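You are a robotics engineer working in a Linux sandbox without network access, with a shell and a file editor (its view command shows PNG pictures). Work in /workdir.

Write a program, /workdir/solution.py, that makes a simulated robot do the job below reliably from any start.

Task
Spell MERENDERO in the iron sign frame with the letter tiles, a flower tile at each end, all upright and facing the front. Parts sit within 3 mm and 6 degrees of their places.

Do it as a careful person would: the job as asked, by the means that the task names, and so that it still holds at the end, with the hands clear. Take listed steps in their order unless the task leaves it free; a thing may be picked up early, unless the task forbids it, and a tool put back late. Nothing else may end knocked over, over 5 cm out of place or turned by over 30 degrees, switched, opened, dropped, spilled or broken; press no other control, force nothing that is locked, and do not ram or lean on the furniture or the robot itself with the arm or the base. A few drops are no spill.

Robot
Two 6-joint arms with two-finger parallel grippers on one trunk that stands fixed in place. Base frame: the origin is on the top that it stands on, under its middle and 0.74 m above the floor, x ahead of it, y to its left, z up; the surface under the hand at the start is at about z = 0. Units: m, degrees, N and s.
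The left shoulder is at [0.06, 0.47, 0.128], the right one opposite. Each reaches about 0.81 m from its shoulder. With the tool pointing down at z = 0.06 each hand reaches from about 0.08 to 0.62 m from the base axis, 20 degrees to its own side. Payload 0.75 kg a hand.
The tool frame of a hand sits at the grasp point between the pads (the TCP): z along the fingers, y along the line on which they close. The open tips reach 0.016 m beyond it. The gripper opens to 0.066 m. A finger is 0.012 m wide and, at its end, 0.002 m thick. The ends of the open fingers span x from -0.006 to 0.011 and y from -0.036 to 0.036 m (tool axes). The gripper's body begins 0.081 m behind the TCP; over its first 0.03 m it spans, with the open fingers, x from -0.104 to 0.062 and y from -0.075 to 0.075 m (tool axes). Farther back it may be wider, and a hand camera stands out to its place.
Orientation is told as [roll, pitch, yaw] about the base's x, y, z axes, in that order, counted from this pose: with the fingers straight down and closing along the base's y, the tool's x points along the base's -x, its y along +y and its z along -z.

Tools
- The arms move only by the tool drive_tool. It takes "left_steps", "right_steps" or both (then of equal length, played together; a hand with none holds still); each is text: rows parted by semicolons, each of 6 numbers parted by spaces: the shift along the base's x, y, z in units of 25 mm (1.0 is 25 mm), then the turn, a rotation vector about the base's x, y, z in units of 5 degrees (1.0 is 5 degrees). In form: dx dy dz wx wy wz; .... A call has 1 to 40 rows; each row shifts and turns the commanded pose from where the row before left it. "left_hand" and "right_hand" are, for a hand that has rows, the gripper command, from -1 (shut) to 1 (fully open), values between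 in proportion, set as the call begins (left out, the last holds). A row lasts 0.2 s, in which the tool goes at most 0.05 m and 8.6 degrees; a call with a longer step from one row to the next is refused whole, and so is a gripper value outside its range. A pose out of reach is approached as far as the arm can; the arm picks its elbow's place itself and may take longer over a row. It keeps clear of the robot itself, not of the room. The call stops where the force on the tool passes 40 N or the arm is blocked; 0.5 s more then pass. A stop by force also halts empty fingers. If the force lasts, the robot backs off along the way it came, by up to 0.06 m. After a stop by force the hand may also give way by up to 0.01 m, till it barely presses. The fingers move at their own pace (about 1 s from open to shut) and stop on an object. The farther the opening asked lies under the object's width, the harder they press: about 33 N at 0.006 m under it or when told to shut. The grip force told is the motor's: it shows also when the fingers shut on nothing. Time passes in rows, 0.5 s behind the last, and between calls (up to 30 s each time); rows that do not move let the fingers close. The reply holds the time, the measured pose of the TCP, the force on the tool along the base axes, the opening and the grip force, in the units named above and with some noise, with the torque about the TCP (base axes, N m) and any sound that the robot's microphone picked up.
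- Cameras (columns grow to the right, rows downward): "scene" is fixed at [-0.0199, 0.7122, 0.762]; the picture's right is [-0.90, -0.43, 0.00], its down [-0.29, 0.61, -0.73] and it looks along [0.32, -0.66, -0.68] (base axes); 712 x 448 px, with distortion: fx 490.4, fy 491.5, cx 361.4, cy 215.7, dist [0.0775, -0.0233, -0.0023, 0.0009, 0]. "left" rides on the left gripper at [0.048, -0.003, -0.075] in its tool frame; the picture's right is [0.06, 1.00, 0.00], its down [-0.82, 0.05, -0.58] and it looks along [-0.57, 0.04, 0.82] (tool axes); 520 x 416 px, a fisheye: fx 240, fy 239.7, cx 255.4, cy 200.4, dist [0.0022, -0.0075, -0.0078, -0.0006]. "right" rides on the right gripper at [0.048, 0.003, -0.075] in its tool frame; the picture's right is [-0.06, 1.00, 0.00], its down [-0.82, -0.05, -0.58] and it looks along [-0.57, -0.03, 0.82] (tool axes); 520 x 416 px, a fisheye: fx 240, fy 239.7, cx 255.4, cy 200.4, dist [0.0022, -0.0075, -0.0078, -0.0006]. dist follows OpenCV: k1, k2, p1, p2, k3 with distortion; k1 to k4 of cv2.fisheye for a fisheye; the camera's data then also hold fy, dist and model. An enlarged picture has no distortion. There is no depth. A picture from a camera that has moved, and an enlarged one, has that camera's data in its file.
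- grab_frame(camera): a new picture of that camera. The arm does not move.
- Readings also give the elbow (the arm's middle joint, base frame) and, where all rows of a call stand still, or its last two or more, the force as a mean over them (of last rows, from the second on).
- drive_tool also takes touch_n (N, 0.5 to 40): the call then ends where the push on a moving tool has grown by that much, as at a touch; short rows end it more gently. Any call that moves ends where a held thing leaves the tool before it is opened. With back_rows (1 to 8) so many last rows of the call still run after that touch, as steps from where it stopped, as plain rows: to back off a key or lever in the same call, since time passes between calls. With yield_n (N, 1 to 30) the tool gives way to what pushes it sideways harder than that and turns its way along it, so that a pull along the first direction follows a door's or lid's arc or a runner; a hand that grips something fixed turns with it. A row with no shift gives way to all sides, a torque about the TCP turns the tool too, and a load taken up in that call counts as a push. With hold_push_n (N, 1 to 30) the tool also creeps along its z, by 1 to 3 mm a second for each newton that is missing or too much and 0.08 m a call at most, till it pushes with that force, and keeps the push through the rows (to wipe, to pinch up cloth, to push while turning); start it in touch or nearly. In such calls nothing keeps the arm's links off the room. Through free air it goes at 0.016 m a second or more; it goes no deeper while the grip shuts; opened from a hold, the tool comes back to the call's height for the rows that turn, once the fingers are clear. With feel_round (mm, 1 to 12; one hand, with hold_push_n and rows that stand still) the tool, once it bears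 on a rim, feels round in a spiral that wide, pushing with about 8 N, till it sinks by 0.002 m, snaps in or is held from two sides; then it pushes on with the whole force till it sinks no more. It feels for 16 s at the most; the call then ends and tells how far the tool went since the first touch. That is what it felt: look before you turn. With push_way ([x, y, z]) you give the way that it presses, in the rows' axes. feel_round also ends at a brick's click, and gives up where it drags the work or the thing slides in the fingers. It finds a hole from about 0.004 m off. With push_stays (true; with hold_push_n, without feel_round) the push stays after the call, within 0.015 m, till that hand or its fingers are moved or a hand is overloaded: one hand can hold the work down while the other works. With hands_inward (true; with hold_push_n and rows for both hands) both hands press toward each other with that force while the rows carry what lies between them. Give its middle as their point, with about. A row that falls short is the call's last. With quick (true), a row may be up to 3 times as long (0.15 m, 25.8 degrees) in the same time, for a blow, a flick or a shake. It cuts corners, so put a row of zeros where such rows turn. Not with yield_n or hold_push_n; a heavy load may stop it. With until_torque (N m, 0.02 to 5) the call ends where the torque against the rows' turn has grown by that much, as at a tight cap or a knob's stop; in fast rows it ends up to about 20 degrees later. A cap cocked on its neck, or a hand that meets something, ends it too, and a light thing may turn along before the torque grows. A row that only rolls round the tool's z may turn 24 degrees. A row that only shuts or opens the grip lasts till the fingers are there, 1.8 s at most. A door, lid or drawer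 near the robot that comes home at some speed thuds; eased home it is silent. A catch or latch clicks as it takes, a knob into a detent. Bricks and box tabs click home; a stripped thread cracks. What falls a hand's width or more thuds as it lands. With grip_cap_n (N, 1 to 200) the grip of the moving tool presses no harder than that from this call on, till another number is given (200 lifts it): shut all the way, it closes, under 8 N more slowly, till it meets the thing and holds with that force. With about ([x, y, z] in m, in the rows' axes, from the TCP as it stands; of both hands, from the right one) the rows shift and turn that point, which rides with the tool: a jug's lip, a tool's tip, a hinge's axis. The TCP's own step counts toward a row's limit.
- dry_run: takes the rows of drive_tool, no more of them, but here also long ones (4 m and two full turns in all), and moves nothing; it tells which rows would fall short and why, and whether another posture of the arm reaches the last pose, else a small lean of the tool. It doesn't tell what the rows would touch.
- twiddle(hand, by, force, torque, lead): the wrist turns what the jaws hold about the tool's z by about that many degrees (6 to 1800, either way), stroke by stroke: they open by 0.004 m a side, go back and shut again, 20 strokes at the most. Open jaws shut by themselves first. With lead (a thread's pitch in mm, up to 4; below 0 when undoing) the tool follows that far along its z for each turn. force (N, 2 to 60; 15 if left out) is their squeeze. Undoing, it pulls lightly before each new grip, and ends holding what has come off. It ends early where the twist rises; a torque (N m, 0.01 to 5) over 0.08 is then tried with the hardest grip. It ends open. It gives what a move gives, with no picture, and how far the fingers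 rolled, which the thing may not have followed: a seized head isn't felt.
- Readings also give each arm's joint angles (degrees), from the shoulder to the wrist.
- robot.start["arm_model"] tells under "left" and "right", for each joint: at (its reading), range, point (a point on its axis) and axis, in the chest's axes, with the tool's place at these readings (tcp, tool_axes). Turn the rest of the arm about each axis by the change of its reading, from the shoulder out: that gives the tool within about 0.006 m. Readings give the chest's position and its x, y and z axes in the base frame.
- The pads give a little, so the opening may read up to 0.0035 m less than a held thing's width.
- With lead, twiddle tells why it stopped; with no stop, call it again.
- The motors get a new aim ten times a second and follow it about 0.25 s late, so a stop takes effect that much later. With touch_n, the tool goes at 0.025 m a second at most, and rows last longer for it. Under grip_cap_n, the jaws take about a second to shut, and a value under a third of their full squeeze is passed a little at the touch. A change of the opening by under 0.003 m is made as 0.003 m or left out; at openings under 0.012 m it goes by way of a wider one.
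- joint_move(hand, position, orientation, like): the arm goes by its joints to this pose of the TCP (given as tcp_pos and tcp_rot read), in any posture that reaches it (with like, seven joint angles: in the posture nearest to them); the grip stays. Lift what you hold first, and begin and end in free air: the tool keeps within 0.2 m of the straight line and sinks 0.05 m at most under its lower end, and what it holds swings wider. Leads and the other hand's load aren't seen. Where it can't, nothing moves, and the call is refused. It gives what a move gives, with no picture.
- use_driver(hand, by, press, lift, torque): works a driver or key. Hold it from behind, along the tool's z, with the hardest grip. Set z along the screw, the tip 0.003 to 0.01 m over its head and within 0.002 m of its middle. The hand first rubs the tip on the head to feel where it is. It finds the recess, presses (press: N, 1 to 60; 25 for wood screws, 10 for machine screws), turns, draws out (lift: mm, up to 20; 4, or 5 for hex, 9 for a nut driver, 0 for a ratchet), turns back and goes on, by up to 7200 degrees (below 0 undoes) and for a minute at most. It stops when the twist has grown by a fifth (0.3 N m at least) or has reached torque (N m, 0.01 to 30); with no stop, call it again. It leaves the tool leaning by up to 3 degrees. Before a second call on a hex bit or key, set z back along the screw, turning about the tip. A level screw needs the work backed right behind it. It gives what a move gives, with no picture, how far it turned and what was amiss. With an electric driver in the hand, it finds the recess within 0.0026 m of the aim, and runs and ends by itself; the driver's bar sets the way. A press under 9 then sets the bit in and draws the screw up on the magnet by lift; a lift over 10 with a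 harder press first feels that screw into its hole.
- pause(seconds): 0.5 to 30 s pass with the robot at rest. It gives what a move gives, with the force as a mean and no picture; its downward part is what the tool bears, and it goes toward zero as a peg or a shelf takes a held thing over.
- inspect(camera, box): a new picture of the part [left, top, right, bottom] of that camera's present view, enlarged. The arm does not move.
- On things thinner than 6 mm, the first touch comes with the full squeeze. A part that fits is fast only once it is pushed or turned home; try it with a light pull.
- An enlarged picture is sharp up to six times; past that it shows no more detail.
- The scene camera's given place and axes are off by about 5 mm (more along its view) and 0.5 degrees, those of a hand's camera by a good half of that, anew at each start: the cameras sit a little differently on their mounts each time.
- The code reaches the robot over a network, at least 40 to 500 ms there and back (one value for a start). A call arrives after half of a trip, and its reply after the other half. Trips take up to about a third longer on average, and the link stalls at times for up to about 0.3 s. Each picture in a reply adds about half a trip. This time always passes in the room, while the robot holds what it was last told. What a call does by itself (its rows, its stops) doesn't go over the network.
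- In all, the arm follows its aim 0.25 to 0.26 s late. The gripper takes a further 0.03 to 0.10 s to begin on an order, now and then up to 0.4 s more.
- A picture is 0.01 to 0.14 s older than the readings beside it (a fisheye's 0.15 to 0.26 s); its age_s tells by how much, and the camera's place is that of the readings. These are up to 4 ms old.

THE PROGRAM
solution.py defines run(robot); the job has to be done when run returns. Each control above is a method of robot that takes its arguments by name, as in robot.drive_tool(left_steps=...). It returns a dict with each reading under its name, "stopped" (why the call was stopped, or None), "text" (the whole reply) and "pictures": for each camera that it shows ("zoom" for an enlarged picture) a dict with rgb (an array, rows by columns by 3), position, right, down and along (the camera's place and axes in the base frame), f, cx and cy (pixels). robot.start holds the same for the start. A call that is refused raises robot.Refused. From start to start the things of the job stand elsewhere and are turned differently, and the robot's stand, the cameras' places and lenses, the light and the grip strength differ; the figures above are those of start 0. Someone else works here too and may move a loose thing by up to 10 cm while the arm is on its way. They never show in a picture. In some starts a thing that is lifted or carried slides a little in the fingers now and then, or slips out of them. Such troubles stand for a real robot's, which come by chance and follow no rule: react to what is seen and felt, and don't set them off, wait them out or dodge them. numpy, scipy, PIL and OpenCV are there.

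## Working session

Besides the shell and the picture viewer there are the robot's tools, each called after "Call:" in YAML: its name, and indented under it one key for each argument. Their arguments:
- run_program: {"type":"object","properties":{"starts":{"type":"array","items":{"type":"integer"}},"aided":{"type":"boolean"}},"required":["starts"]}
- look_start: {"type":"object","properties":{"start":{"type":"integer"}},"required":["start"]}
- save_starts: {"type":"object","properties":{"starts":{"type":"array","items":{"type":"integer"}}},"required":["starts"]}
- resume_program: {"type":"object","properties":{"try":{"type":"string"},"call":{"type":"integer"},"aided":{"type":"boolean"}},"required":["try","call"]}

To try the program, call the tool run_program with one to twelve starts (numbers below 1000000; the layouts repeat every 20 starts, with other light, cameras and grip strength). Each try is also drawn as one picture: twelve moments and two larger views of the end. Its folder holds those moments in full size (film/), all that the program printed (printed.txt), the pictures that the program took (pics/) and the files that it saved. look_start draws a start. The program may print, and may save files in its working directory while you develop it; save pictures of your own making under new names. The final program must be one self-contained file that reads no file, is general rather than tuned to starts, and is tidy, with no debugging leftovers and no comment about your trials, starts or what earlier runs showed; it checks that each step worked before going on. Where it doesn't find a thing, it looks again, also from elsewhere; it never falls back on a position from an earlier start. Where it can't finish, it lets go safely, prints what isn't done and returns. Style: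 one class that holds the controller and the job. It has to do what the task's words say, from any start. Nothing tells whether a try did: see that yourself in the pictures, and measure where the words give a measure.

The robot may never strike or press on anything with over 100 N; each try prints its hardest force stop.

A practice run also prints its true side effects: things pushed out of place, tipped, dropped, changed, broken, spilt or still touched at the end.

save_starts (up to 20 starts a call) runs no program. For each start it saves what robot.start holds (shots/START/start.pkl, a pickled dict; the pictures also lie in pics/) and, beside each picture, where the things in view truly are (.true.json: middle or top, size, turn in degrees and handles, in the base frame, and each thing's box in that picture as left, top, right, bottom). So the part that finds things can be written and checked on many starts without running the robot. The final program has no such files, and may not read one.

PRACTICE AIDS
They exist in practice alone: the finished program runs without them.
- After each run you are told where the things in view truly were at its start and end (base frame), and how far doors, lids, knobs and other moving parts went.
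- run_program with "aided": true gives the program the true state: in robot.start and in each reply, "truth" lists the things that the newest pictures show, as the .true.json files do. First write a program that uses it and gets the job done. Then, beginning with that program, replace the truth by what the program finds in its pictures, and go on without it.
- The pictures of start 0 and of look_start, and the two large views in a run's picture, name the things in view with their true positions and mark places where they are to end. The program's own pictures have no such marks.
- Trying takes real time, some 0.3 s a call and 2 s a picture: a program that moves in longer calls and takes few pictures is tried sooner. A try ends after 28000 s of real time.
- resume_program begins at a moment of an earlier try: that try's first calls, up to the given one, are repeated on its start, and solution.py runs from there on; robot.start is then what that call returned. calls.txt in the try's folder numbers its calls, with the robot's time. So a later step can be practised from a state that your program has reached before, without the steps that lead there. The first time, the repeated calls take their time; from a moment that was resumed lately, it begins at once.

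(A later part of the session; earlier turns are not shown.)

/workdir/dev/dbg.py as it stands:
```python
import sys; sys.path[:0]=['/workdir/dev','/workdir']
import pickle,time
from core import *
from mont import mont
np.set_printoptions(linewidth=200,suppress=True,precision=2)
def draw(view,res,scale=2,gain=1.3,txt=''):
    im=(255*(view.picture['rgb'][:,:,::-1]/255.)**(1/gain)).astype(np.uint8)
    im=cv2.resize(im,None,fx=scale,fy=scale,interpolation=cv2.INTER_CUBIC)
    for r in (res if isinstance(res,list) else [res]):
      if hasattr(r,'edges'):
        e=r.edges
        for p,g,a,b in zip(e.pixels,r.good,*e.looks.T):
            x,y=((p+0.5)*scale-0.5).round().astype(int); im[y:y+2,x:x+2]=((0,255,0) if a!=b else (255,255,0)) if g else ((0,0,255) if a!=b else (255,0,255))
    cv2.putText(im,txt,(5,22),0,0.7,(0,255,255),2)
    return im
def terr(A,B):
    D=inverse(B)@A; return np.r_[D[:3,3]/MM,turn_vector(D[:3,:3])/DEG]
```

```bash
cd /workdir; wc dev/core.py; cat solution.py; cat dev/devrun.py
```

```text
 1237  7620 63850 dev/core.py
import sys; sys.path.insert(0,'/workdir/dev')
from devrun import *
def run(robot):
    R=Rec(robot); S=Dbg(R); P=[]
    try:
        V=S.overview(); print(S.find_racks(V),S.find_frame(V))
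        f=[t for t in R.truth if 'frame' in t['name']][0]; print(terr(S.pose(S.frame),rigid(f['centre'][:2]+[0],about(2,f['yaw']*DEG))))
        for rack in S.racks:
            M=S.pose(rack)
            if M[1,0]>0: 
                S.attach(rack,None,M@nudge((0,0,0,0,0,np.pi))); M=S.pose(rack)
            arm,vp=S.viewpoints(carry(M,(0,0,.045)),-M[:3,1])[0]; S.travel(arm,vp); S.look(arm)
            ts=[t for t in S.tiles if t.parent is rack]
            v=S.look(arm,carry(M,block((-.07,.07),(-.05,.05),(.015,.08))))
            print([t.seen for t in ts])
            for t in ts: P.append(S.face_print(v,S.pose(t),S.scene()))
            S.tiles=[t for t in S.tiles if t.parent is not rack or t.seen]
        pickle.dump(P,open('faces.pkl','wb'))
        for slot,t in zip((2,3,8),S.tiles[:3]):
            while t.parent is not S.frame:
                arm,g,goal=S.plan(t,slot); print(arm.name,[i for i,x in enumerate(GRASPS) if x is g],goal.cost,goal.slot,len(R.log))
                S.pick(arm,t,g)
                if goal.slot is None: S.put_down(arm,goal.pose)
                else: S.insert(arm,slot,goal.lift)
    except Exception: traceback.print_exc(file=sys.stdout)
    finally: R.save()
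import sys; sys.path[:0]=['/workdir/dev','/workdir']
from dbg import *
import core, traceback, copy
class Rec:
    def __init__(s,robot): s.r=robot; s.start=robot.start; s.Refused=robot.Refused; s.log=[('start',{},robot.start)]; s.truth=robot.start.get('truth')
    def __getattr__(s,name):
        def f(**k):
            r=getattr(s.r,name)(**k); s.log.append((name,k,r)); s.truth=r.get('truth',s.truth); return r
        return f
    def save(s): pickle.dump(s.log,open('log.pkl','wb'))
class Dbg(SignSetter):
    n=0
    def fit(s,view,group):
        s.res=super().fit(view,group); s.res.group=group; return s.res
    def observe(s,view):
        d={k:v for k,v in vars(s).items() if k not in('robot','res')}
        pickle.dump((d,view.picture,view.eye,view.lens,view.table,getattr(s.robot,'truth',None)),open('snap%03d.pkl'%s.n,'wb'))
        super().observe(view); r=s.res
        txt='%d c%d '%(s.n,len(s.robot.log)-1)+' '.join('%s%.1f'%(t.kind[0],f) for t,f,c in zip(r.group,r.found,r.counts) if c>=10)+' X'*sum(t.seen is False for t in s.things())
        cv2.imwrite('ov%03d.jpg'%s.n,draw(view,r,txt=txt)); s.n+=1
        return view
```

```bash
cd /workdir; sed -n 1,420p dev/core.py
```

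```text
"""Spells MERENDERO, between two flower tiles, in the iron sign frame.

The arms read their own pose only roughly, so the job is steered by sight: edge
models of the frame, racks, tiles and fingers are fitted to every picture, and one
Kalman filter holds the poses of all things together with the errors of the arms
and cameras. Units are metres and radians.
"""
from itertools import zip_longest
from types import SimpleNamespace as Record

import cv2
import numpy as np
from scipy.linalg import block_diag
from scipy.ndimage import gaussian_filter1d
from scipy.optimize import linear_sum_assignment
from scipy.spatial import ConvexHull
from scipy.spatial.transform import Rotation

SIGN = "*MERENDERO*"
DEG = np.pi / 180
MM = 0.001

# Tiles, frame and racks share one convention: x in reading direction, front at -y, z up.
TILE = np.array([35, 8, 75]) * MM
FOOT = np.array([0, 0, -TILE[2] / 2])
PITCH = 40 * MM
SLOT_FLOOR = 26 * MM
SLOT_MOUTH = 72 * MM
RACK_SIZE = np.array([164, 133, 17]) * MM
FRAME_SIZE = np.array([468, 80, 20]) * MM
RACK_PLACES = [(x * MM, y * MM, 41.5 * MM) for y in (-50, 50) for x in (-52, 0, 52)]

# Log brightness and two log colour ratios against the table top: means, then spreads.
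LOOKS = {
    "table": (0.0, 0.0, 0.0, 0.25, 0.035, 0.045),
    "base": (-0.2, 0.39, 0.07, 0.3, 0.06, 0.08),
    "rack": (0.25, 0.24, 0.07, 0.3, 0.04, 0.06),
    "tile": (0.4, 0.12, -0.14, 0.25, 0.045, 0.06),
    "dark": (-1.1, 0.11, -0.2, 0.42, 0.09, 0.09),
}
TABLE, BASE, RACK, WHITE, DARK, UNKNOWN = range(6)

CELL = 5 * MM
TABLE_GRID = np.moveaxis(np.mgrid[-0.03:0.7:CELL, -0.7:0.7:CELL, 0:1][..., 0], 0, -1)

CRUISE = 0.14  # height above which the hand and its load travel
HOVER = 52 * MM  # lift, from its seat, at which a tile is just clear of the slot's mouth
LEAD_IN = 1.3 * MM  # the mouth is bevelled at the front only, so tiles enter this far forward
AJAR = 10 * MM  # how much the fingers open to leave a tile among its neighbours
REACH = 0.595  # farthest distance of the wrist from the shoulder
UPPER_ARM, FOREARM, HAND = 0.3059, 0.3, 0.1997
ELBOW_SET = 11.22 * DEG
JOINT_RANGE = np.array([[-120, -70, 30, -100, 8, -171], [120, 66, 165, 100, 122, 171]]) * DEG
FULL_OPENING = 66 * MM
PINCH = np.array([3.4, 0, 16]) * MM  # middle of the fingertips, in the tool's axes


# ---------------------------------------------------------------- poses

def rigid(position=(0, 0, 0), rotation=np.eye(3)):
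    pose = np.eye(4)
    pose[:3, :3], pose[:3, 3] = rotation, position
    return pose


def turn(vector):
    return cv2.Rodrigues(np.asarray(vector, float))[0]


def turn_vector(rotation):
    return Rotation.from_matrix(rotation).as_rotvec()


def about(axis, angle):
    """Rotation about the x (0), y (1) or z (2) axis."""
    return turn(np.eye(3)[axis] * angle)


def nudge(twist):
    return rigid(twist[:3], turn(twist[3:]))


def inverse(pose):
    return rigid(-pose[:3, 3] @ pose[:3, :3], pose[:3, :3].T)


def adjoint(pose):
    """Takes a twist in a pose's own axes to the axes in which the pose is given."""
    rotation = pose[:3, :3]
    return np.block([[rotation, np.cross(pose[:3, 3], rotation.T).T], [np.zeros((3, 3)), rotation]])


def carry(pose, points):
    return np.asarray(points) @ pose[:3, :3].T + pose[:3, 3]


def raised(pose, height):
    return rigid((0, 0, height)) @ pose


def eased(poses, speed):
    """Poses one row apart along a way through some poses, with a gentle start and end."""
    turns = [turn_vector(a[:3, :3].T @ b[:3, :3]) for a, b in zip(poses, poses[1:])]
    shifts = np.diff([pose[:3, 3] for pose in poses], axis=0)
    marks = np.cumsum(np.r_[0, np.maximum(np.linalg.norm(shifts, axis=1), 0.3 * np.linalg.norm(turns, axis=1)) + 1e-9])
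    count = int(marks[-1] / (0.2 * speed)) + 2
    paces = np.minimum(np.minimum(np.arange(count) + 1.5, count - np.arange(count)), 3)
    way = []
    for mark in np.interp(np.cumsum(paces) / paces.sum() * marks[-1], marks, np.arange(len(poses))):
        k = min(int(mark), len(turns) - 1)
        way.append(rigid(poses[k][:3, 3] + (mark - k) * shifts[k], poses[k][:3, :3] @ turn((mark - k) * turns[k])))
    return way


def unit(vectors):
    return vectors / (np.linalg.norm(vectors, axis=-1, keepdims=True) + 1e-12)


def spread(shift, angle):
    """Six standard deviations from millimetres and degrees, each one value or three."""
    return np.r_[np.ones(3) * shift * MM, np.ones(3) * angle * DEG]


# Doubts about a thing's pose.
ON_TABLE = spread((18, 18, 0.2), (0.05, 0.05, 4))
IN_SLOT = spread((0.5, 0.5, 0.3), (0.8, 0.3, 0.8))
IN_RACK = spread((0.5, 0.5, 0.1), (0.7, 0.3, 0.7))


# ---------------------------------------------------------------- arm geometry

WOBBLE = spread(1, 0.2)  # the part of a hand's pose error that no calibration explains


# A joint stops short of its aim by a weighted sum of lag_terms; first guesses of the weights.
LAG = np.array([[0, 0, 0.3, 0], [0, 0, 0.45, 0.4], [0, 0, 0.45, 0.2],
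                [0, 0, 0.25, 0], [0, 0, 0.3, 0.1], [0, 0, 0.25, 0]]) * DEG
LAG_SPREAD = np.tile([0.2, 0.4, 0.15, 0.15], (6, 1)) * DEG


def lag_terms(levers, heading):
    return np.c_[np.ones(6), levers, heading, heading * np.abs(levers)]


def wobble_kept(change):
    """The share of that error which is still the same after the joints have changed by so much."""
    return np.exp(-np.linalg.norm(change) / (40 * DEG) - 0.002)


def read_pose(reply, name):
    angles = Rotation.from_euler("xyz", reply[name + "_tcp_rot"], degrees=True)
    return rigid(reply[name + "_tcp_pos"], angles.as_matrix() * (-1, 1, -1))


def link_poses(shoulder, q):
    """Poses of the upper arm, the forearm and the tool; the links run along their z."""
    upper = rigid(shoulder, about(2, q[0]) @ about(1, q[1] + ELBOW_SET))
    fore = upper @ rigid((0, 0, UPPER_ARM), about(1, q[2] - ELBOW_SET))
    wrist = fore @ rigid((0, 0, FOREARM), about(2, q[3]) @ about(1, q[4]) @ about(2, q[5]))
    return upper, fore, wrist @ rigid((0, 0, HAND))


def tool_pose(shoulder, q):
    return link_poses(shoulder, q)[2]


def joint_angles(shoulder, tool):
    """Elbow-up joint angles for a tool pose; the arm is straight where it falls short."""
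    wrist = tool[:3, 3] - HAND * tool[:3, 2] - shoulder
    span = min(np.linalg.norm(wrist), UPPER_ARM + FOREARM - 1e-6)
    waist = np.arctan2(wrist[1], wrist[0])
    lean = np.arctan2(np.hypot(*wrist[:2]), wrist[2]) - np.arccos(
        np.clip((UPPER_ARM ** 2 + span ** 2 - FOREARM ** 2) / (2 * UPPER_ARM * span), -1, 1))
    bend = np.arccos(np.clip((span ** 2 - UPPER_ARM ** 2 - FOREARM ** 2) / (2 * UPPER_ARM * FOREARM), -1, 1))
    rest = (about(2, waist) @ about(1, lean + bend)).T @ tool[:3, :3]
    return np.array([waist, lean - ELBOW_SET, bend + ELBOW_SET, np.arctan2(rest[1, 2], rest[0, 2]),
                     np.arccos(np.clip(rest[2, 2], -1, 1)), np.arctan2(rest[2, 1], -rest[2, 0])])


def joint_twists(shoulder, q):
    """The twist about the base's origin that each joint gives the tool, one to a column."""
    upper, fore, tool = link_poses(shoulder, q)
    wrist = carry(tool, (0, 0, -HAND))
    axes = np.array([(0, 0, 1), upper[:3, 1], fore[:3, 1], fore[:3, 2],
                     fore[:3, :3] @ about(2, q[3])[:, 1], tool[:3, 2]])
    return np.c_[np.cross([shoulder, shoulder, fore[:3, 3], wrist, wrist, wrist], axes), axes].T


def rows_between(shoulder, first, last):
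    """Rows for drive_tool that take the command from one set of joint angles to another."""
    a, b = tool_pose(shoulder, first), tool_pose(shoulder, last)
    row = np.r_[(b[:3, 3] - a[:3, 3]) / 0.025, turn_vector(b[:3, :3] @ a[:3, :3].T) / (5 * DEG)]
    if np.linalg.norm(row[:3]) < 1.95 and np.linalg.norm(row[3:]) < 1.68:
        return [row]
    return rows_between(shoulder, first, (first + last) / 2) + rows_between(shoulder, (first + last) / 2, last)


def gravity_levers(shoulder, q):
    """Measures, up to about 1, of the weight that each joint bears."""
    _, fore, tool = link_poses(shoulder, q)
    places = [fore[:3, 3], carry(fore, (0, 0, FOREARM / 2)), carry(tool, (-0.015, 0, -0.6 * HAND))]
    borne = np.array([[0, 0.8, 0, 0, 0, 0], [0, 0.8, 1.6, 0, 0, 0], [0, 1, 2, 12, 12, 12]])
    wrenches = np.c_[np.tile((0, 0, -1), (3, 1)), np.cross(places, (0, 0, -1))]
    return (wrenches @ joint_twists(shoulder, q) * borne).sum(0)


# ---------------------------------------------------------------- shapes

def block(x, y, z):
    return [(a, b, c) for a in x for b in y for c in z]


def solid(corners, look, rounding=0.0, edges=True, top=1.0, side=0.7):
    """A convex body from corners in millimetres, with points along its edges.

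    top and side are the expected brightness of its upward and its upright faces.
    """
    corners = np.array(corners, float) * MM
    hull = ConvexHull(corners)
    lines = []
    for a, neighbours in enumerate(hull.neighbors):
        for k, b in enumerate(neighbours):
            normals = hull.equations[[a, b], :3]
            if edges and b > a and normals[0] @ normals[1] < 0.995:
                start, end = corners[np.delete(hull.simplices[a], k)]
                count = max(1, int(np.linalg.norm(end - start) / MM) - 1)
                along = (np.arange(count)[:, None] + 1) / (count + 1)
                rest = np.r_[unit(end - start), normals.ravel(), rounding * MM, len(lines)]
                lines.append(np.c_[start + along * (end - start), np.tile(rest, (count, 1))])
    planes = np.unique(hull.equations.round(6), axis=0)
    return Record(planes=planes, lines=lines, look=look, shade=(top, side), corners=corners)


def shape(*solids):
    """Solids packed for ray casting. A row of `rim` holds a point on an edge, the edge's
    direction, the normals of its two faces, its rounding and its number."""
    planes = np.tile([0, 0, 0, -1.0], (len(solids), 20, 1))
    for packed, body in zip(planes, solids):
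        packed[:len(body.planes)] = body.planes
    lines = [line for body in solids for line in body.lines]
    rim = np.vstack([np.c_[line[:, :-1], np.full(len(line), k)] for k, line in enumerate(lines)] or [np.zeros((0, 14))])
    bounds = np.array([(body.corners.min(0), body.corners.max(0)) for body in solids])
    return Record(planes=planes, faces=[len(body.planes) for body in solids], rim=rim, bounds=bounds,
                  corners=[body.corners for body in solids],
                  looks=[body.look for body in solids], shades=[body.shade for body in solids])


def frame_shape():
    solids = [solid(block((-234, 234), (-40, 40), (0, 20)), BASE, 2.5, side=0.85),
              solid(block((-222, 222), (-11.8, 11.8), (20, 26)), DARK, 1.5, top=0.7),
              solid(block((-220, 220), (-4.6, 4.6), (25, 27)), DARK, edges=False, top=0.35),
              solid(block((-222, 222), (4.6, 7.6), (26, 72)), DARK, 1),
              solid(block((-222, 222), (-7.6, -4.6), (26, 30.5)), DARK, top=0.7)]
    for x in (np.arange(len(SIGN) + 1) - len(SIGN) / 2) * PITCH / MM:
        rib = block((x - 2, x + 2), (-4.6, 4.6), (27, 67)) + block([x], (-4.6, 4.6), [70])
        flange = block((x - 4.5, x + 4.5), (-7.6, -4.6), (30, 67)) + block((x - 4.5, x + 4.5), [-7.6], [70.2])
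        solids += [solid(rib, DARK), solid(flange, DARK)]
    return shape(*solids)


def finger_shape(side):
    """A finger whose pad lies at y = 0; only its front part has a known outline."""
    waist = block((-14.8, 15.1), (3.6, 18.2), [-20])
    front = block((-1.8, 8.6), [0], [16]) + waist
    back = waist + block((-23, 20), (5.5, 29), [-41]) + block((-30, 23), (7, 29), (-50, -72))
    parts = [solid(np.array(front) * (1, side, 1), DARK, side=1.0),
             solid(np.array(back) * (1, side, 1), UNKNOWN, edges=False)]
    parts[0].lines = [line for line in parts[0].lines if line[:, 2].max() > -15 * MM]
    return shape(*parts)


def bulk(*blocks):
    """Bodies that hide things, but whose outline is not used."""
    return shape(*[solid(block(*sides), UNKNOWN, edges=False) for sides in blocks])


SHAPES = {
    "frame": frame_shape(),
    "rack": shape(solid(block(*np.outer(RACK_SIZE / MM, (-0.5, 0.5)) + [[0], [0], [RACK_SIZE[2] / MM / 2]]), RACK, 1)),
    "tile": shape(solid(block(*np.outer(TILE / MM, (-0.5, 0.5))), WHITE, 0.3, side=0.8)),
    "table": shape(solid(block((-60, 680), (-720, 720), (-20, 0)), TABLE, edges=False)),
    "finger+": finger_shape(1),
    "finger-": finger_shape(-1),
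    "hand": bulk(((-30, 30), (-76, 76), (-100, -72)), ((38, 61), (-12, 12), (-94, -71)),
                 ((-118, -55), (-27, 27), (-145, -90)), ((-55, 35), (-35, 35), (-225, -100))),
    "link": bulk(((-35, 35), (-40, 40), (-20, 325))),
    "foot": bulk(((-105, 105), (-105, 105), (0, 25)), ((-65, 65), (-65, 65), (0, 160))),
    "mast": bulk(((-50, 50), (-50, 50), (0, 70)), ((-60, 25), (-25, 25), (0, 900))),
}


FRAME_BOXES = np.array([[(-234, -40, 0), (234, 40, 20)], [(-222, -7.6, 20), (222, 7.6, 72)]]) * MM
FACE_GRID = np.array([[(x, -4, z) for x in np.arange(-15.5, 16)] for z in np.arange(35.5, -36, -1)]) * MM


def skin(kind, spacing):
    """Points spread over the faces of a shape."""
    points = []
    for corners in SHAPES[kind].corners:
        for a, b, c in corners[ConvexHull(corners).simplices]:
            shares = np.linspace(0, 1, int(max(np.linalg.norm([a - b, b - c, c - a], axis=1)) / spacing) + 2)
            points += [a + u * (b - a) + v * (c - a) for u in shares for v in shares if u + v < 1.001]
    points = np.array(points)
    return points[np.unique(np.round(points / spacing), axis=0, return_index=True)[1]]


SKINS = {"hand": skin("hand", 12 * MM), "finger+": skin("finger+", 4 * MM), "finger-": skin("finger-", 4 * MM),
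         "tile": skin("tile", 6 * MM)}


def hand_points(opening):
    """Points on the gripper, and the room that each of them should be left."""
    points = np.vstack([SKINS["hand"], SKINS["finger+"] + (0, opening / 2, 0), SKINS["finger-"] - (0, opening / 2, 0)])
    return points, np.interp(points[:, 2], (-0.08, -0.03, 0.016), (8 * MM, 2 * MM, 0))


def gaps(boxes, points):
    """Each point's distance, along the nearest face's normal, from the nearest of some boxes."""
    poses, halves = boxes
    local = (points - poses[:, None, :3, 3]) @ poses[:, :3, :3]
    return (np.abs(local) - halves[:, None]).max(2).min(0)


def rim_points(kind, pose, origin, focal, owner):
    """Points, five pixels apart, on the edges that a shape turns toward a camera."""
    rim = SHAPES[kind].rim
    rays = rim[:, :3] - carry(inverse(pose), origin)
    distances = np.linalg.norm(rays, axis=1)
    sides = np.cross(unit(rays), rim[:, 3:6])
    facing = np.c_[(rays * rim[:, 6:9]).sum(1), (rays * rim[:, 9:12]).sum(1)] < 0
    lengths = np.linalg.norm(sides, axis=1) * MM * focal / distances
    outward = rim[:, 6:9] + rim[:, 9:12]
    sides = unit(sides) * np.sign((sides * outward).sum(1))[:, None]
    points = rim[:, :3] + rim[:, 12:13] * (np.where(facing.all(1)[:, None], unit(outward), sides) - outward)
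    crosswise = (kind == "frame") & (np.abs(rim[:, 3]) < 0.5)
    rotation = pose[:3, :3].T
    edges = Record(points=carry(pose, points), rays=unit(rays) @ rotation, distances=distances,
                   sides=sides @ rotation, directions=rim[:, 3:6] @ rotation, owners=np.full(len(rim), owner),
                   lines=rim[:, 13].astype(int) + 1000 * owner, ends=crosswise & (np.abs(rim[:, 0]) > 0.23),
                   repeated=crosswise & (np.abs(rim[:, 0]) < 0.21))
    return subset(edges, facing.any(1) & (np.diff(np.cumsum(lengths) // 5, prepend=0) > 0))


def subset(columns, chosen):
    return Record(**{name: column[chosen] for name, column in vars(columns).items()})


def joined(parts):
    return Record(**{name: np.concatenate([vars(part)[name] for part in parts]) for name in vars(parts[0])})


def cast_rays(scene, origin, rays):
    """Distance, solid (-1 for none) and face normal at which each ray first hits."""
    depth, body, normal = np.full(len(rays), np.inf), np.full(len(rays), -1), np.zeros((len(rays), 3))
    offsets = scene.centres - origin
    ahead = rays @ offsets.T
    near = (offsets ** 2).sum(1) - np.maximum(ahead, 0) ** 2 < scene.radii ** 2
    for k in np.flatnonzero(near.any(0)):
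        planes, which = scene.planes[k], np.flatnonzero(near[:, k])
        slope = rays[which] @ planes[:, :3].T
        reach = -(planes[:, :3] @ origin + planes[:, 3]) / np.where(np.abs(slope) < 1e-12, 1e-12, slope)
        entries = np.where(slope < 0, reach, -np.inf)
        entry = entries.max(1)
        hit = (entry > 0) & (entry < np.where(slope < 0, np.inf, reach).min(1)) & (entry < depth[which])
        depth[which[hit]], body[which[hit]] = entry[hit], k
        normal[which[hit]] = planes[entries[hit].argmax(1), :3]
    return depth, body, normal


# ---------------------------------------------------------------- grasps

def new_grasp(closing, approach, pinch, cost):
    """A pose of the tool in a tile's axes; the fingertips meet at pinch."""
    rotation = np.c_[np.cross(closing, approach), closing, approach]
    width = abs(closing @ TILE)
    return Record(tool=rigid(np.array(pinch) * MM - rotation @ PINCH, rotation), width=width, cost=cost,
                  by_faces=width < 0.02, opening=min(width + 34 * MM, 58 * MM))


def seat(slot, lift=0.0):
    """A tile's pose in a slot, in the frame's axes."""
    return rigid(((slot - (len(SIGN) - 1) / 2) * PITCH, 0, SLOT_FLOOR + TILE[2] / 2 + lift))


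def all_grasps():
    """Tiles are held by their faces; grasps by the edges reach farther and turn fallen tiles."""
    grasps = []
    for side in (1, -1):
        closing = np.array([0, side, 0])
        for lean in (-10, 0, 10, 20, 30, 40, 55):
            approach = turn(-closing * lean * DEG) @ (0, 0, -1)
            grasps.append(new_grasp(closing, approach, (0, 0, 19), ((lean - 8) / 25) ** 2))
        closing = np.array([side, 0, 0])
        for lean in range(-165, 181, 15):
            approach = about(0, lean * DEG) @ (0, 0, -1)
            depth = np.sign(approach[1].round(3)) * max(3 - 5.2 * abs(approach[2]), -0.5)
            for height in ([0] if abs(lean) == 90 else [-28 * np.sign(approach[2])]):
                grasps.append(new_grasp(closing, approach, (0, depth, height), 4 + abs(approach[2])))
    return grasps


GRASPS = all_grasps()


# ---------------------------------------------------------------- pictures

def camera_pose(picture):
    axes = np.c_[picture["right"], picture["down"], picture["along"]]
    return rigid(picture["position"], Rotation.from_matrix(axes).as_matrix())


def project(picture, points):
    """Pixels of points given in the camera's axes."""
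    x, y, z = np.moveaxis(points, -1, 0)
    if picture.get("model") == "fisheye":
        radius = np.hypot(x, y) + 1e-12
        angle = np.arctan2(radius, z)
        scale = angle * np.polyval([*picture["dist"][::-1], 1], np.minimum(angle, 1.4) ** 2) / radius
        u, v = x * scale, y * scale
    else:
```

```bash
cd /workdir; sed -n 420,850p dev/core.py
```

```text
    else:
        u, v = x / np.maximum(z, 1e-4), y / np.maximum(z, 1e-4)
        if picture.get("dist") is not None:
            k1, k2, p1, p2, k3 = picture["dist"]
            r2 = np.minimum(u * u + v * v, 1.5)
            gain = np.polyval([k3, k2, k1, 1], r2)
            u, v = (u * gain + 2 * p1 * u * v + p2 * (r2 + 2 * u * u),
                    v * gain + p1 * (r2 + 2 * v * v) + 2 * p2 * u * v)
    return np.stack([picture["cx"] + picture["f"] * u, picture["cy"] + picture.get("fy", picture["f"]) * v], -1)


def in_picture(picture, pixels, border=3):
    height, width = picture["rgb"].shape[:2]
    inside = ((pixels > border) & (pixels < (width - 1 - border, height - 1 - border))).all(-1)
    if picture.get("model") == "fisheye":
        inside &= np.linalg.norm(pixels - (picture["cx"], picture["cy"]), axis=-1) < 0.47 * width - border
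    return inside


def sample(image, pixels):
    """Image values at a two-dimensional array of pixels."""
    pixels = np.clip(pixels, -1e4, 1e4).astype(np.float32)
    return cv2.remap(image, pixels[..., 0], pixels[..., 1], cv2.INTER_LINEAR, borderMode=cv2.BORDER_REPLICATE)


def log_colours(rgb):
    logs = np.log(np.asarray(rgb, np.float32) + 8)
    return np.stack([logs.mean(-1), logs[..., 0] - logs[..., 1], logs[..., 1] - logs[..., 2]], -1)


def plain_colours(logs):
    green = logs[..., 0] + (logs[..., 2] - logs[..., 1]) / 3
    return np.exp(np.stack([green + logs[..., 1], green, green - logs[..., 2]], -1)) - 8


def table_colour(colours, fallback):
    """The green of the table top, which sets a picture's white balance."""
    some = colours.reshape(-1, 3)[::5]
    green = (some[:, 0] > 4) & (np.abs(some[:, 1] + 0.08) < 0.09) & (np.abs(some[:, 2] - 0.25) < 0.14)
    return np.median(some[green], 0) if green.mean() > 0.04 else fallback


def look_shares(colours, table):
    """For each look, and last for none of them, how likely each pixel shows it."""
    looks = np.array(list(LOOKS.values()), np.float32)
    scores = [-0.5 * (((colours - table - look[:3]) / look[3:]) ** 2).sum(-1) - np.log(look[3:].prod())
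              for look in looks]
    odds = np.exp(np.array(scores + [np.zeros_like(scores[0])]))
    return (odds / odds.sum(0)).astype(np.float32)


def distance_field(area):
    """Each pixel's distance from an area, negative within it, and the slopes of that distance."""
    outside, inside = (cv2.distanceTransform(mask.astype(np.uint8), cv2.DIST_L2, 5) for mask in (~area, area))
    distance = cv2.GaussianBlur(np.clip(outside - inside, -200, 200), (0, 0), 1)
    return np.dstack([distance, *np.gradient(distance)[::-1]])


def edge_responses(view, edges, offsets):
    """How strongly the picture shows each expected edge at these pixel offsets across it."""
    across = edges.across[:, None]
    line = edges.pixels[:, None] + across * offsets[:, None]
    along = across[..., ::-1] * (1, -1)
    slope = sum(sample(view.smooth, line + shift * along + across) - sample(view.smooth, line + shift * along - across)
                for shift in (-1.5, 0, 1.5)) / 3
    means = np.array([look[:3] for look in LOOKS.values()]) + view.table
    ahead, behind = (plain_colours(means[looks] + np.outer(np.log(shades), (1, 0, 0)))
                     for looks, shades in zip(edges.looks.T, edges.shades.T))
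    step, grey = ahead - behind, unit(ahead + behind)
    light = grey * (step * grey).sum(1, keepdims=True)
    trust = np.where((edges.looks == DARK).any(1) | ~edges.strong, 1, 0.08)[:, None]
    responses = (slope * unit(step - light + trust * light)[:, None]).sum(2)
    return np.where(np.linalg.norm(step, axis=1)[:, None] > 1, responses, np.abs(slope.sum(2)) / 1.7)


def nearest_peaks(view, edges, reach):
    """Offset in pixels and strength of the contrast nearest to each expected edge."""
    offsets = np.arange(-reach - 0.5, reach + 0.6, 0.5)
    responses = edge_responses(view, edges, offsets)
    before, middle, after = responses[:, :-2], responses[:, 1:-1], responses[:, 2:]
    peaks = np.where((middle >= before) & (middle > after), middle.clip(0), 0)
    best = np.arange(len(peaks)), (peaks * np.exp(-0.5 * (offsets[1:-1] / reach) ** 2)).argmax(1)
    between = 0.25 * (after - before)[best] / np.maximum((2 * middle - before - after)[best], 1e-3)
    return offsets[1:-1][best[1]] + between.clip(-0.3, 0.3), peaks[best]


def best_guess(score, size, rounds, random):
    """Cross-entropy search over standard normal variables; score takes guesses and the round."""
    mean, scatter = np.zeros(size), np.eye(size) * 1.3
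    for step in range(rounds):
        guesses = random.multivariate_normal(mean, scatter, 300, method="cholesky")
        guesses[0] = mean
        best = guesses[np.argsort(score(guesses, step) - 0.004 * (guesses ** 2).sum(1))[-25:]]
        mean, scatter = best.mean(0), 1.5 * np.cov(best.T) + 0.002 * np.eye(size)
    return mean


def best_block(inside, around, size):
    """Score and pose of the level rectangle that gathers most evidence on and round it."""
    u, v = (np.mgrid[-54:55, -54:55] * CELL).astype(np.float32)
    best = -np.inf, None
    for yaw in np.arange(0, 180, 3) * DEG:
        beyond = np.maximum(np.abs(u * np.cos(yaw) + v * np.sin(yaw)) - size[0] / 2,
                            np.abs(v * np.cos(yaw) - u * np.sin(yaw)) - size[1] / 2)
        scores = sum(cv2.filter2D(evidence, -1, mask.astype(np.float32), borderType=cv2.BORDER_CONSTANT)
                     for evidence, mask in ((inside, beyond < 0), (around, (beyond > 0) & (beyond < 0.03))))
        cell = np.unravel_index(scores.argmax(), scores.shape)
        if scores[cell] > best[0]:
            best = scores[cell], rigid(TABLE_GRID[cell], about(2, yaw))
    return best[0] * CELL ** 2 / size[0] / size[1], best[1]


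class Setback(Exception):
    """A step did not work out; the job can go on from a fresh look."""


class SignSetter:
    """Finds the frame and the tiles, reads the tiles and sets them in their slots."""

    def __init__(self, robot):
        self.robot = robot
        self.random = np.random.default_rng(0)
        self.state, self.covariance = np.zeros(0), np.zeros((0, 0))
        self.arms = [self.new_arm("left", 1), self.new_arm("right", -1)]
        self.scene_eye = self.new_thing(None, None, camera_pose(robot.start["pictures"]["scene"]), spread(5, 0.5))
        self.frame, self.racks, self.tiles = None, [], []
        self.table_colours = {}
        self.take_readings(robot.start)
        for arm in self.arms:
            arm.aim = arm.q

    # ------------------------------------------------------------ the filter

    def new_states(self, deviations):
        self.state = np.r_[self.state, np.zeros(len(deviations))]
        self.covariance = block_diag(self.covariance, np.diag(np.square(deviations)))
        return slice(len(self.state) - len(deviations), len(self.state))

    def new_thing(self, kind, parent, base, deviations, **more):
        """Something that lies at `base` on its parent, but for a small unknown twist."""
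        return Record(kind=kind, parent=parent, base=base, at=self.new_states(deviations), **more)

    def new_arm(self, name, side):
        start = self.robot.start
        arm = Record(kind="arm", name=name, side=side, shoulder=np.array([0.06, 0.47 * side, 0.128]),
                     offsets=self.new_states(np.array([1, 0.6, 0.6, 2, 2, 2]) * DEG),
                     sag=self.new_states(np.array([0, 0.6, 0.6, 0.6, 0.6, 0.3]) * DEG), q=None, held=None,
                     in_step=False, parked=False, heading=np.zeros(6), lag=LAG.copy(), lag_doubt=np.eye(4) * LAG_SPREAD[..., None] ** 2)
        arm.tool = self.new_thing("hand", arm, np.eye(4), WOBBLE)
        mount = inverse(read_pose(start, name)) @ camera_pose(start["pictures"][name])
        arm.eye = self.new_thing(None, arm.tool, mount, spread(2, 0.25))
        arm.fingers = [self.new_thing(kind, arm.tool, np.eye(4), spread((0, 0.15, 0), 0))
                       for kind in ("finger+", "finger-")]
        return arm

    def locate(self, thing, state=None):
        """A thing's pose, and the twist about the base's origin that each state entry gives it."""
        state = self.state if state is None else state
        if thing is None:
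            return np.eye(4), np.zeros((6, len(state)))
        if thing.kind == "arm":
            q = thing.q + state[thing.offsets] + state[thing.sag] * thing.levers
            twists = np.zeros((6, len(state)))
            twists[:, thing.offsets] = joint_twists(thing.shoulder, q)
            twists[:, thing.sag] = twists[:, thing.offsets] * thing.levers
            return tool_pose(thing.shoulder, q), twists
        pose, twists = self.locate(thing.parent, state)
        pose = pose @ thing.base @ nudge(state[thing.at])
        twists[:, thing.at] = adjoint(pose)
        return pose, twists

    def pose(self, thing):
        return self.locate(thing)[0]

    def loosen(self, thing, deviations, keep=1.0):
        """Adds doubt about a thing's pose, keeping only a share of what is known of it."""
        self.state[thing.at] *= keep
        self.covariance[thing.at] *= np.reshape(keep, (-1, 1))
        self.covariance[:, thing.at] *= keep
        self.covariance[thing.at, thing.at] += np.diag(np.square(deviations))

    def attach(self, thing, parent, pose=None):
        """Lets a thing ride on a new parent from now on, at a new pose if one is given."""
        present, twists = self.locate(thing)
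        pose = present if pose is None else pose
        carrier, carrier_twists = self.locate(parent)
        change = np.eye(len(self.state))
        change[thing.at] = adjoint(inverse(pose)) @ (twists - carrier_twists)
        self.covariance = change @ self.covariance @ change.T
        self.state[thing.at] = 0
        thing.parent, thing.base = parent, inverse(carrier) @ pose

    def take_readings(self, reply):
        for arm in self.arms:
            arm.read = read_pose(reply, arm.name)
            q = joint_angles(arm.shoulder, arm.read)
            if arm.q is not None:
                keep = wobble_kept(q - arm.q)
                self.loosen(arm.tool, WOBBLE * np.sqrt(1 - keep ** 2), keep)
            arm.q, arm.levers = q, gravity_levers(arm.shoulder, q)
            arm.width = reply[arm.name + "_gripper_width"]
            for finger, side in zip(arm.fingers, (1, -1)):
                finger.base = rigid((0, side * arm.width / 2, 0))

    # ------------------------------------------------------------ seeing

    def things(self):
        return [thing for thing in [self.frame, *self.racks, *self.tiles] if thing is not None]

    def robot_parts(self, arms, state=None):
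        parts = [("mast", np.eye(4))]
        for arm in self.arms:
            parts.append(("foot", rigid(arm.shoulder * (1, 1, 0))))
        for arm in arms:
            parts += [("link", link) for link in link_poses(arm.shoulder, arm.q)[:2]]
            parts += [(part.kind, self.locate(part, state)[0]) for part in [arm.tool, *arm.fingers]]
        return parts

    def scene(self, state=None, without=()):
        """All solids in the base's axes, for casting rays."""
        parts = [(thing.kind, self.locate(thing, state)[0], thing) for thing in self.things()
                 if not any(thing is other for other in without)]
        parts += [(kind, pose, None) for kind, pose in [("table", np.eye(4))] + self.robot_parts(self.arms, state)]
        scene = Record(planes=[], centres=[], radii=[], looks=[], shades=[], owners=[])
        for kind, pose, thing in parts:
            form = SHAPES[kind]
            normals = form.planes[..., :3] @ pose[:3, :3].T
            planes = np.dstack([normals, form.planes[..., 3] - normals @ pose[:3, 3]])
            scene.planes += [faces[:count] for faces, count in zip(planes, form.faces)]
            scene.centres += list(carry(pose, form.bounds.mean(1)))
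            scene.radii += list(np.linalg.norm(np.ptp(form.bounds, axis=1), axis=1) / 2)
            scene.looks += form.looks
            scene.shades += form.shades
        scene.centres, scene.radii = np.array(scene.centres), np.array(scene.radii)
        scene.looks, scene.shades = np.array(scene.looks + [UNKNOWN]), np.array(scene.shades + [(1, 1)])
        return scene

    def new_view(self, arm, picture):
        """Prepares a picture of an arm's camera, or of the scene camera if arm is None."""
        eye, holder = (arm.eye, arm.read) if arm else (self.scene_eye, np.eye(4))
        smooth = cv2.GaussianBlur(picture["rgb"].astype(np.float32), (0, 0), 0.7)
        colours = log_colours(smooth)
        table = table_colour(colours, self.table_colours.get(eye.at.start, np.array([4.9, -0.08, 0.25])))
        self.table_colours[eye.at.start] = table
        return Record(picture=picture, eye=eye, lens=inverse(holder @ eye.base) @ camera_pose(picture),
                      smooth=smooth, table=table, shares=look_shares(colours, table))

    def camera(self, view, state=None):
        return self.locate(view.eye, state)[0] @ view.lens

    def edges(self, view, group, state):
        """Points on the visible edges of some things, what lies beside them, and their slopes in the state."""
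        eye, eye_twists = self.locate(view.eye, state)
        to_camera, origin = inverse(eye @ view.lens), (eye @ view.lens)[:3, 3]
        placed = [self.locate(thing, state) for thing in group]
        edges = joined([rim_points(thing.kind, pose, origin, view.picture["f"], owner)
                        for owner, (thing, (pose, _)) in enumerate(zip(group, placed))])
        local = carry(to_camera, edges.points)
        edges.pixels = project(view.picture, local)
        edges = subset(edges, in_picture(view.picture, edges.pixels) & (local[:, 2] > 0.01))
        scene = self.scene(state)
        edges = subset(edges, cast_rays(scene, origin, edges.rays)[0] > edges.distances - 0.5 * MM)

        hits = [cast_rays(scene, origin, unit(edges.rays + edges.sides * offset / view.picture["f"]))
                for offset in (2.5, -2.5)]
        depths, bodies, normals = (np.stack(pair, 1) for pair in zip(*hits))
        edges.looks = scene.looks[bodies]
        edges.shades = np.where(normals[..., 2] > 0.6, scene.shades[bodies, 0], scene.shades[bodies, 1])
        edges.strong = edges.looks[:, 0] != edges.looks[:, 1]
        shaded = np.isin(edges.looks[:, 0], (WHITE, DARK)) & (edges.shades[:, 0] != edges.shades[:, 1])
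        edges = subset(edges, (edges.strong | shaded) & (edges.looks != UNKNOWN).all(1)
                       & (depths.min(1) > edges.distances - 0.02))

        steps = np.stack([project(view.picture, carry(to_camera, edges.points + 1e-5 * axis)) - edges.pixels
                          for axis in np.eye(3)], 2) / 1e-5
        across = unit((steps @ edges.directions[..., None])[..., 0])[:, ::-1] * (1, -1)
        edges.across = across * np.sign((across * (steps @ edges.sides[..., None])[..., 0]).sum(1))[:, None]
        twists = np.array([own - eye_twists for _, own in placed])
        edges.moves = np.dstack([steps, np.cross(edges.points[:, None], steps)]) @ twists[edges.owners]
        edges.slopes = (edges.across[..., None] * edges.moves).sum(1)
        edges.doubts = np.sqrt(np.abs((edges.slopes @ self.covariance * edges.slopes).sum(1)))
        edges.scales = view.picture["f"] / edges.distances * MM
        return subset(edges, ~edges.repeated | (edges.doubts < 6 * edges.scales))

    def main_modes(self, slopes, count=7):
        """The changes of state, one deviation each, that move these pixels most."""
        values, vectors = np.linalg.eigh(self.covariance)
        root = vectors * np.sqrt(np.maximum(values, 0))
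        moved = slopes @ root
        return root @ np.linalg.eigh(moved.T @ moved)[1][:, -count:]

    def fit_colours(self, view, edges, doubt):
        """The change of state that brings the points beside the edges into areas of their colours."""
        usual = np.cumsum(edges.strong) % (edges.strong.sum() // 250 + 1) == 0
        edges = subset(edges, edges.strong & (usual | edges.ends))
        modes = self.main_modes(edges.slopes, 14)
        moves = np.tile(edges.moves @ modes, (2, 1, 1))
        pixels = np.vstack([edges.pixels + offset * edges.across for offset in (2.5, -2.5)])
        looks = edges.looks.T.ravel()
        fields = {look: distance_field(view.shares.argmax(0) == look) for look in set(looks)}
        guesses = self.random.normal(size=(24, modes.shape[1])) * np.linspace(0, 1.5, 24)[:, None]
        for width in np.geomspace(doubt, 2, 16):
            places = pixels + np.moveaxis(moves @ guesses.T, 2, 0)
            found = np.zeros((*places.shape[:2], 3))
            for look, field in fields.items():
                found[:, looks == look] = sample(field, places[:, looks == look])
            misses = np.maximum(found[..., 0] + 1.5, 0) * in_picture(view.picture, places)
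            slopes = np.einsum("gpi,pim->gpm", found[..., 1:], moves)
            weighted = slopes * (np.where(misses > 0, 0.05, 0) / (1 + (misses / width) ** 2) ** 2)[..., None]
            normal = np.swapaxes(weighted, 1, 2) @ slopes + 1.5 * np.eye(modes.shape[1])
            guesses -= np.linalg.solve(normal, ((weighted * misses[..., None]).sum(1) + guesses)[..., None])[..., 0]
        costs = np.where(in_picture(view.picture, places), np.minimum(misses / 3, 1), 0.5).mean(1)
        return modes @ guesses[(costs + 0.002 * (guesses ** 2).sum(1)).argmin()]

    def fit_responses(self, view, edges, shift, weights, reach):
        """A further change of state that lays the edges on the strongest contrasts near them."""
        offsets = np.arange(-reach, reach + 0.1, 0.5)
        gains = np.log1p(np.maximum(edge_responses(view, edges, offsets), 0) / 4).astype(np.float32)
        modes = self.main_modes(edges.slopes) * shift
        moves, rows = edges.slopes @ modes, np.arange(len(gains))
        blurs = np.geomspace(reach / 2, 0.5, 7)

        def score(guesses, step):
            columns = np.clip(np.rint((guesses @ moves.T + reach) * 2), 0, len(offsets) - 1).astype(int)
            return gaussian_filter1d(gains, blurs[step], axis=1)[rows, columns] @ weights / weights.sum()

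        return modes @ best_guess(score, modes.shape[1], len(blurs), self.random)

    def fit(self, view, group):
        """Fits things to a picture. Gives the new filter state and how much of each outline was found."""
        state = self.state.copy()
        result = Record(state=self.state, covariance=self.covariance, found=np.zeros(len(group)),
                        counts=np.zeros(len(group)), total=0.0)
        for stage in ("colours", "responses", "wide", "narrow"):
            edges = self.edges(view, group, state)
            if edges.strong.sum() < 10:
                return result
            _, line, counts = np.unique(edges.lines, return_inverse=True, return_counts=True)
            telling = edges.strong & (edges.points[:, 2] > 1.5 * MM)  # shadows blur a thing's foot
            deviation = np.hypot(0.3, 0.15 * edges.scales) * np.where(telling, 1, 1.7)
            weights = 1 / deviation ** 2 / np.maximum(counts[line] / 3, 1)
            doubt = np.percentile(edges.doubts, 95)
            if stage == "colours":
                if doubt > 4:
                    state += self.fit_colours(view, edges, doubt)
            elif stage == "responses":
                if doubt > 1:
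                    shift = min(1, 4 / doubt)
                    state += self.fit_responses(view, edges, shift, np.sqrt(weights), np.ceil(3 * doubt * shift))
            else:
                offsets, strength = nearest_peaks(view, edges, 3 if stage == "wide" else 2)
                weights *= strength ** 2 / (strength ** 2 + 36)
                measured = offsets + edges.slopes @ (state - self.state)
                for width in (3, 2, 2):
                    misses = measured - edges.slopes @ (state - self.state)
                    robust = weights / (1 + (misses / deviation / width) ** 2) ** 2
                    information = edges.slopes.T @ (edges.slopes * robust[:, None])
                    covariance = np.linalg.solve(np.eye(len(state)) + self.covariance @ information, self.covariance)
                    state = self.state + covariance @ edges.slopes.T @ (robust * measured)
        good = (np.abs(misses) < 3.5 * deviation) & (strength > 4)
        result.state, result.covariance, result.total = state, (covariance + covariance.T) / 2, good[edges.strong].mean()
        result.counts = np.bincount(edges.owners[telling], minlength=len(group))
        result.found = np.bincount(edges.owners[telling], good[telling], len(group)) / np.maximum(result.counts, 1)
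        ends = telling & edges.ends
        if ends.sum() >= 6:
            owner = edges.owners[ends][0]
            result.found[owner] = min(result.found[owner], good[ends].mean() + 0.15)
        result.edges, result.good, result.misses, result.strength = edges, good, misses, strength
        return result

    def observe(self, view):
        """Takes in a picture. Each thing's `seen` then tells if it was there, or None if out of view."""
        group = self.things()
        for thing in group:
            thing.seen = None
        for _ in range(2):
            result = self.fit(view, group)
            for thing, found, count in zip(group, result.found, result.counts):
                thing.seen = bool(found > 0.42) if count >= 10 else None
            agreeing = [thing for thing in group if thing.seen is not False]
            if not any(thing.seen for thing in group):
                return view
            if len(agreeing) == len(group):
                break
            group = agreeing
        self.state, self.covariance = result.state, result.covariance
        return view

    def take_picture(self, arm, points=None):
        """A new view; given points, it is enlarged to show just them."""
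        name = arm.name if arm else "scene"
        if points is None:
            return self.new_view(arm, self.robot.grab_frame(camera=name)["pictures"][name])
        whole = self.robot.start["pictures"][name]
        pixels = project(whole, carry(inverse(self.pose(arm.eye if arm else self.scene_eye)), points))
        size = np.array(whole["rgb"].shape[1::-1])
        half = min(max(np.ptp(pixels, axis=0).max() / 2 + 12, 45), 140)
        centre = np.clip((pixels.min(0) + pixels.max(0)) / 2, half, size - half)
        box = [int(value) for value in np.r_[centre - half, centre + half]]
        return self.new_view(arm, self.robot.inspect(camera=name, box=box)["pictures"]["zoom"])

    def look(self, arm, points=None):
        return self.observe(self.take_picture(arm, points))

    def from_above(self, view, height):
        """For each look, how much a view shows it at the cells of a level plane."""
        cells = TABLE_GRID + (0, 0, height)
        scene, camera = self.scene(without=self.things()), self.camera(view)
        local = carry(inverse(camera), cells)
        pixels = project(view.picture, local)
        bodies = cast_rays(scene, camera[:3, 3], unit(cells - camera[:3, 3]).reshape(-1, 3))[1]
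        clear = (scene.looks[bodies] == TABLE).reshape(cells.shape[:2])
        clear &= in_picture(view.picture, pixels) & (local[..., 2] > 0)
        return np.array([sample(share, pixels) * clear for share in view.shares])

    def face_print(self, view, pose, scene):
        """The front of a tile at this pose, rectified, and which of its points are in view."""
        camera = self.camera(view)
        points = carry(pose, FACE_GRID)
        rays = points - camera[:3, 3]
        distance = np.linalg.norm(rays, axis=-1)
        local = carry(inverse(camera), points)
        pixels = project(view.picture, local)
        depth = cast_rays(scene, camera[:3, 3], unit(rays).reshape(-1, 3))[0].reshape(distance.shape)
        clear = (depth > distance - MM) & in_picture(view.picture, pixels) & (local[..., 2] > 0)
        sharpness = unit(rays.mean((0, 1))) @ pose[:3, 1] * view.picture["f"] / distance.mean() * MM
        return sample(view.smooth, pixels), clear, sharpness

    # ------------------------------------------------------------ moving

    def joints_for(self, arm, pose):
```

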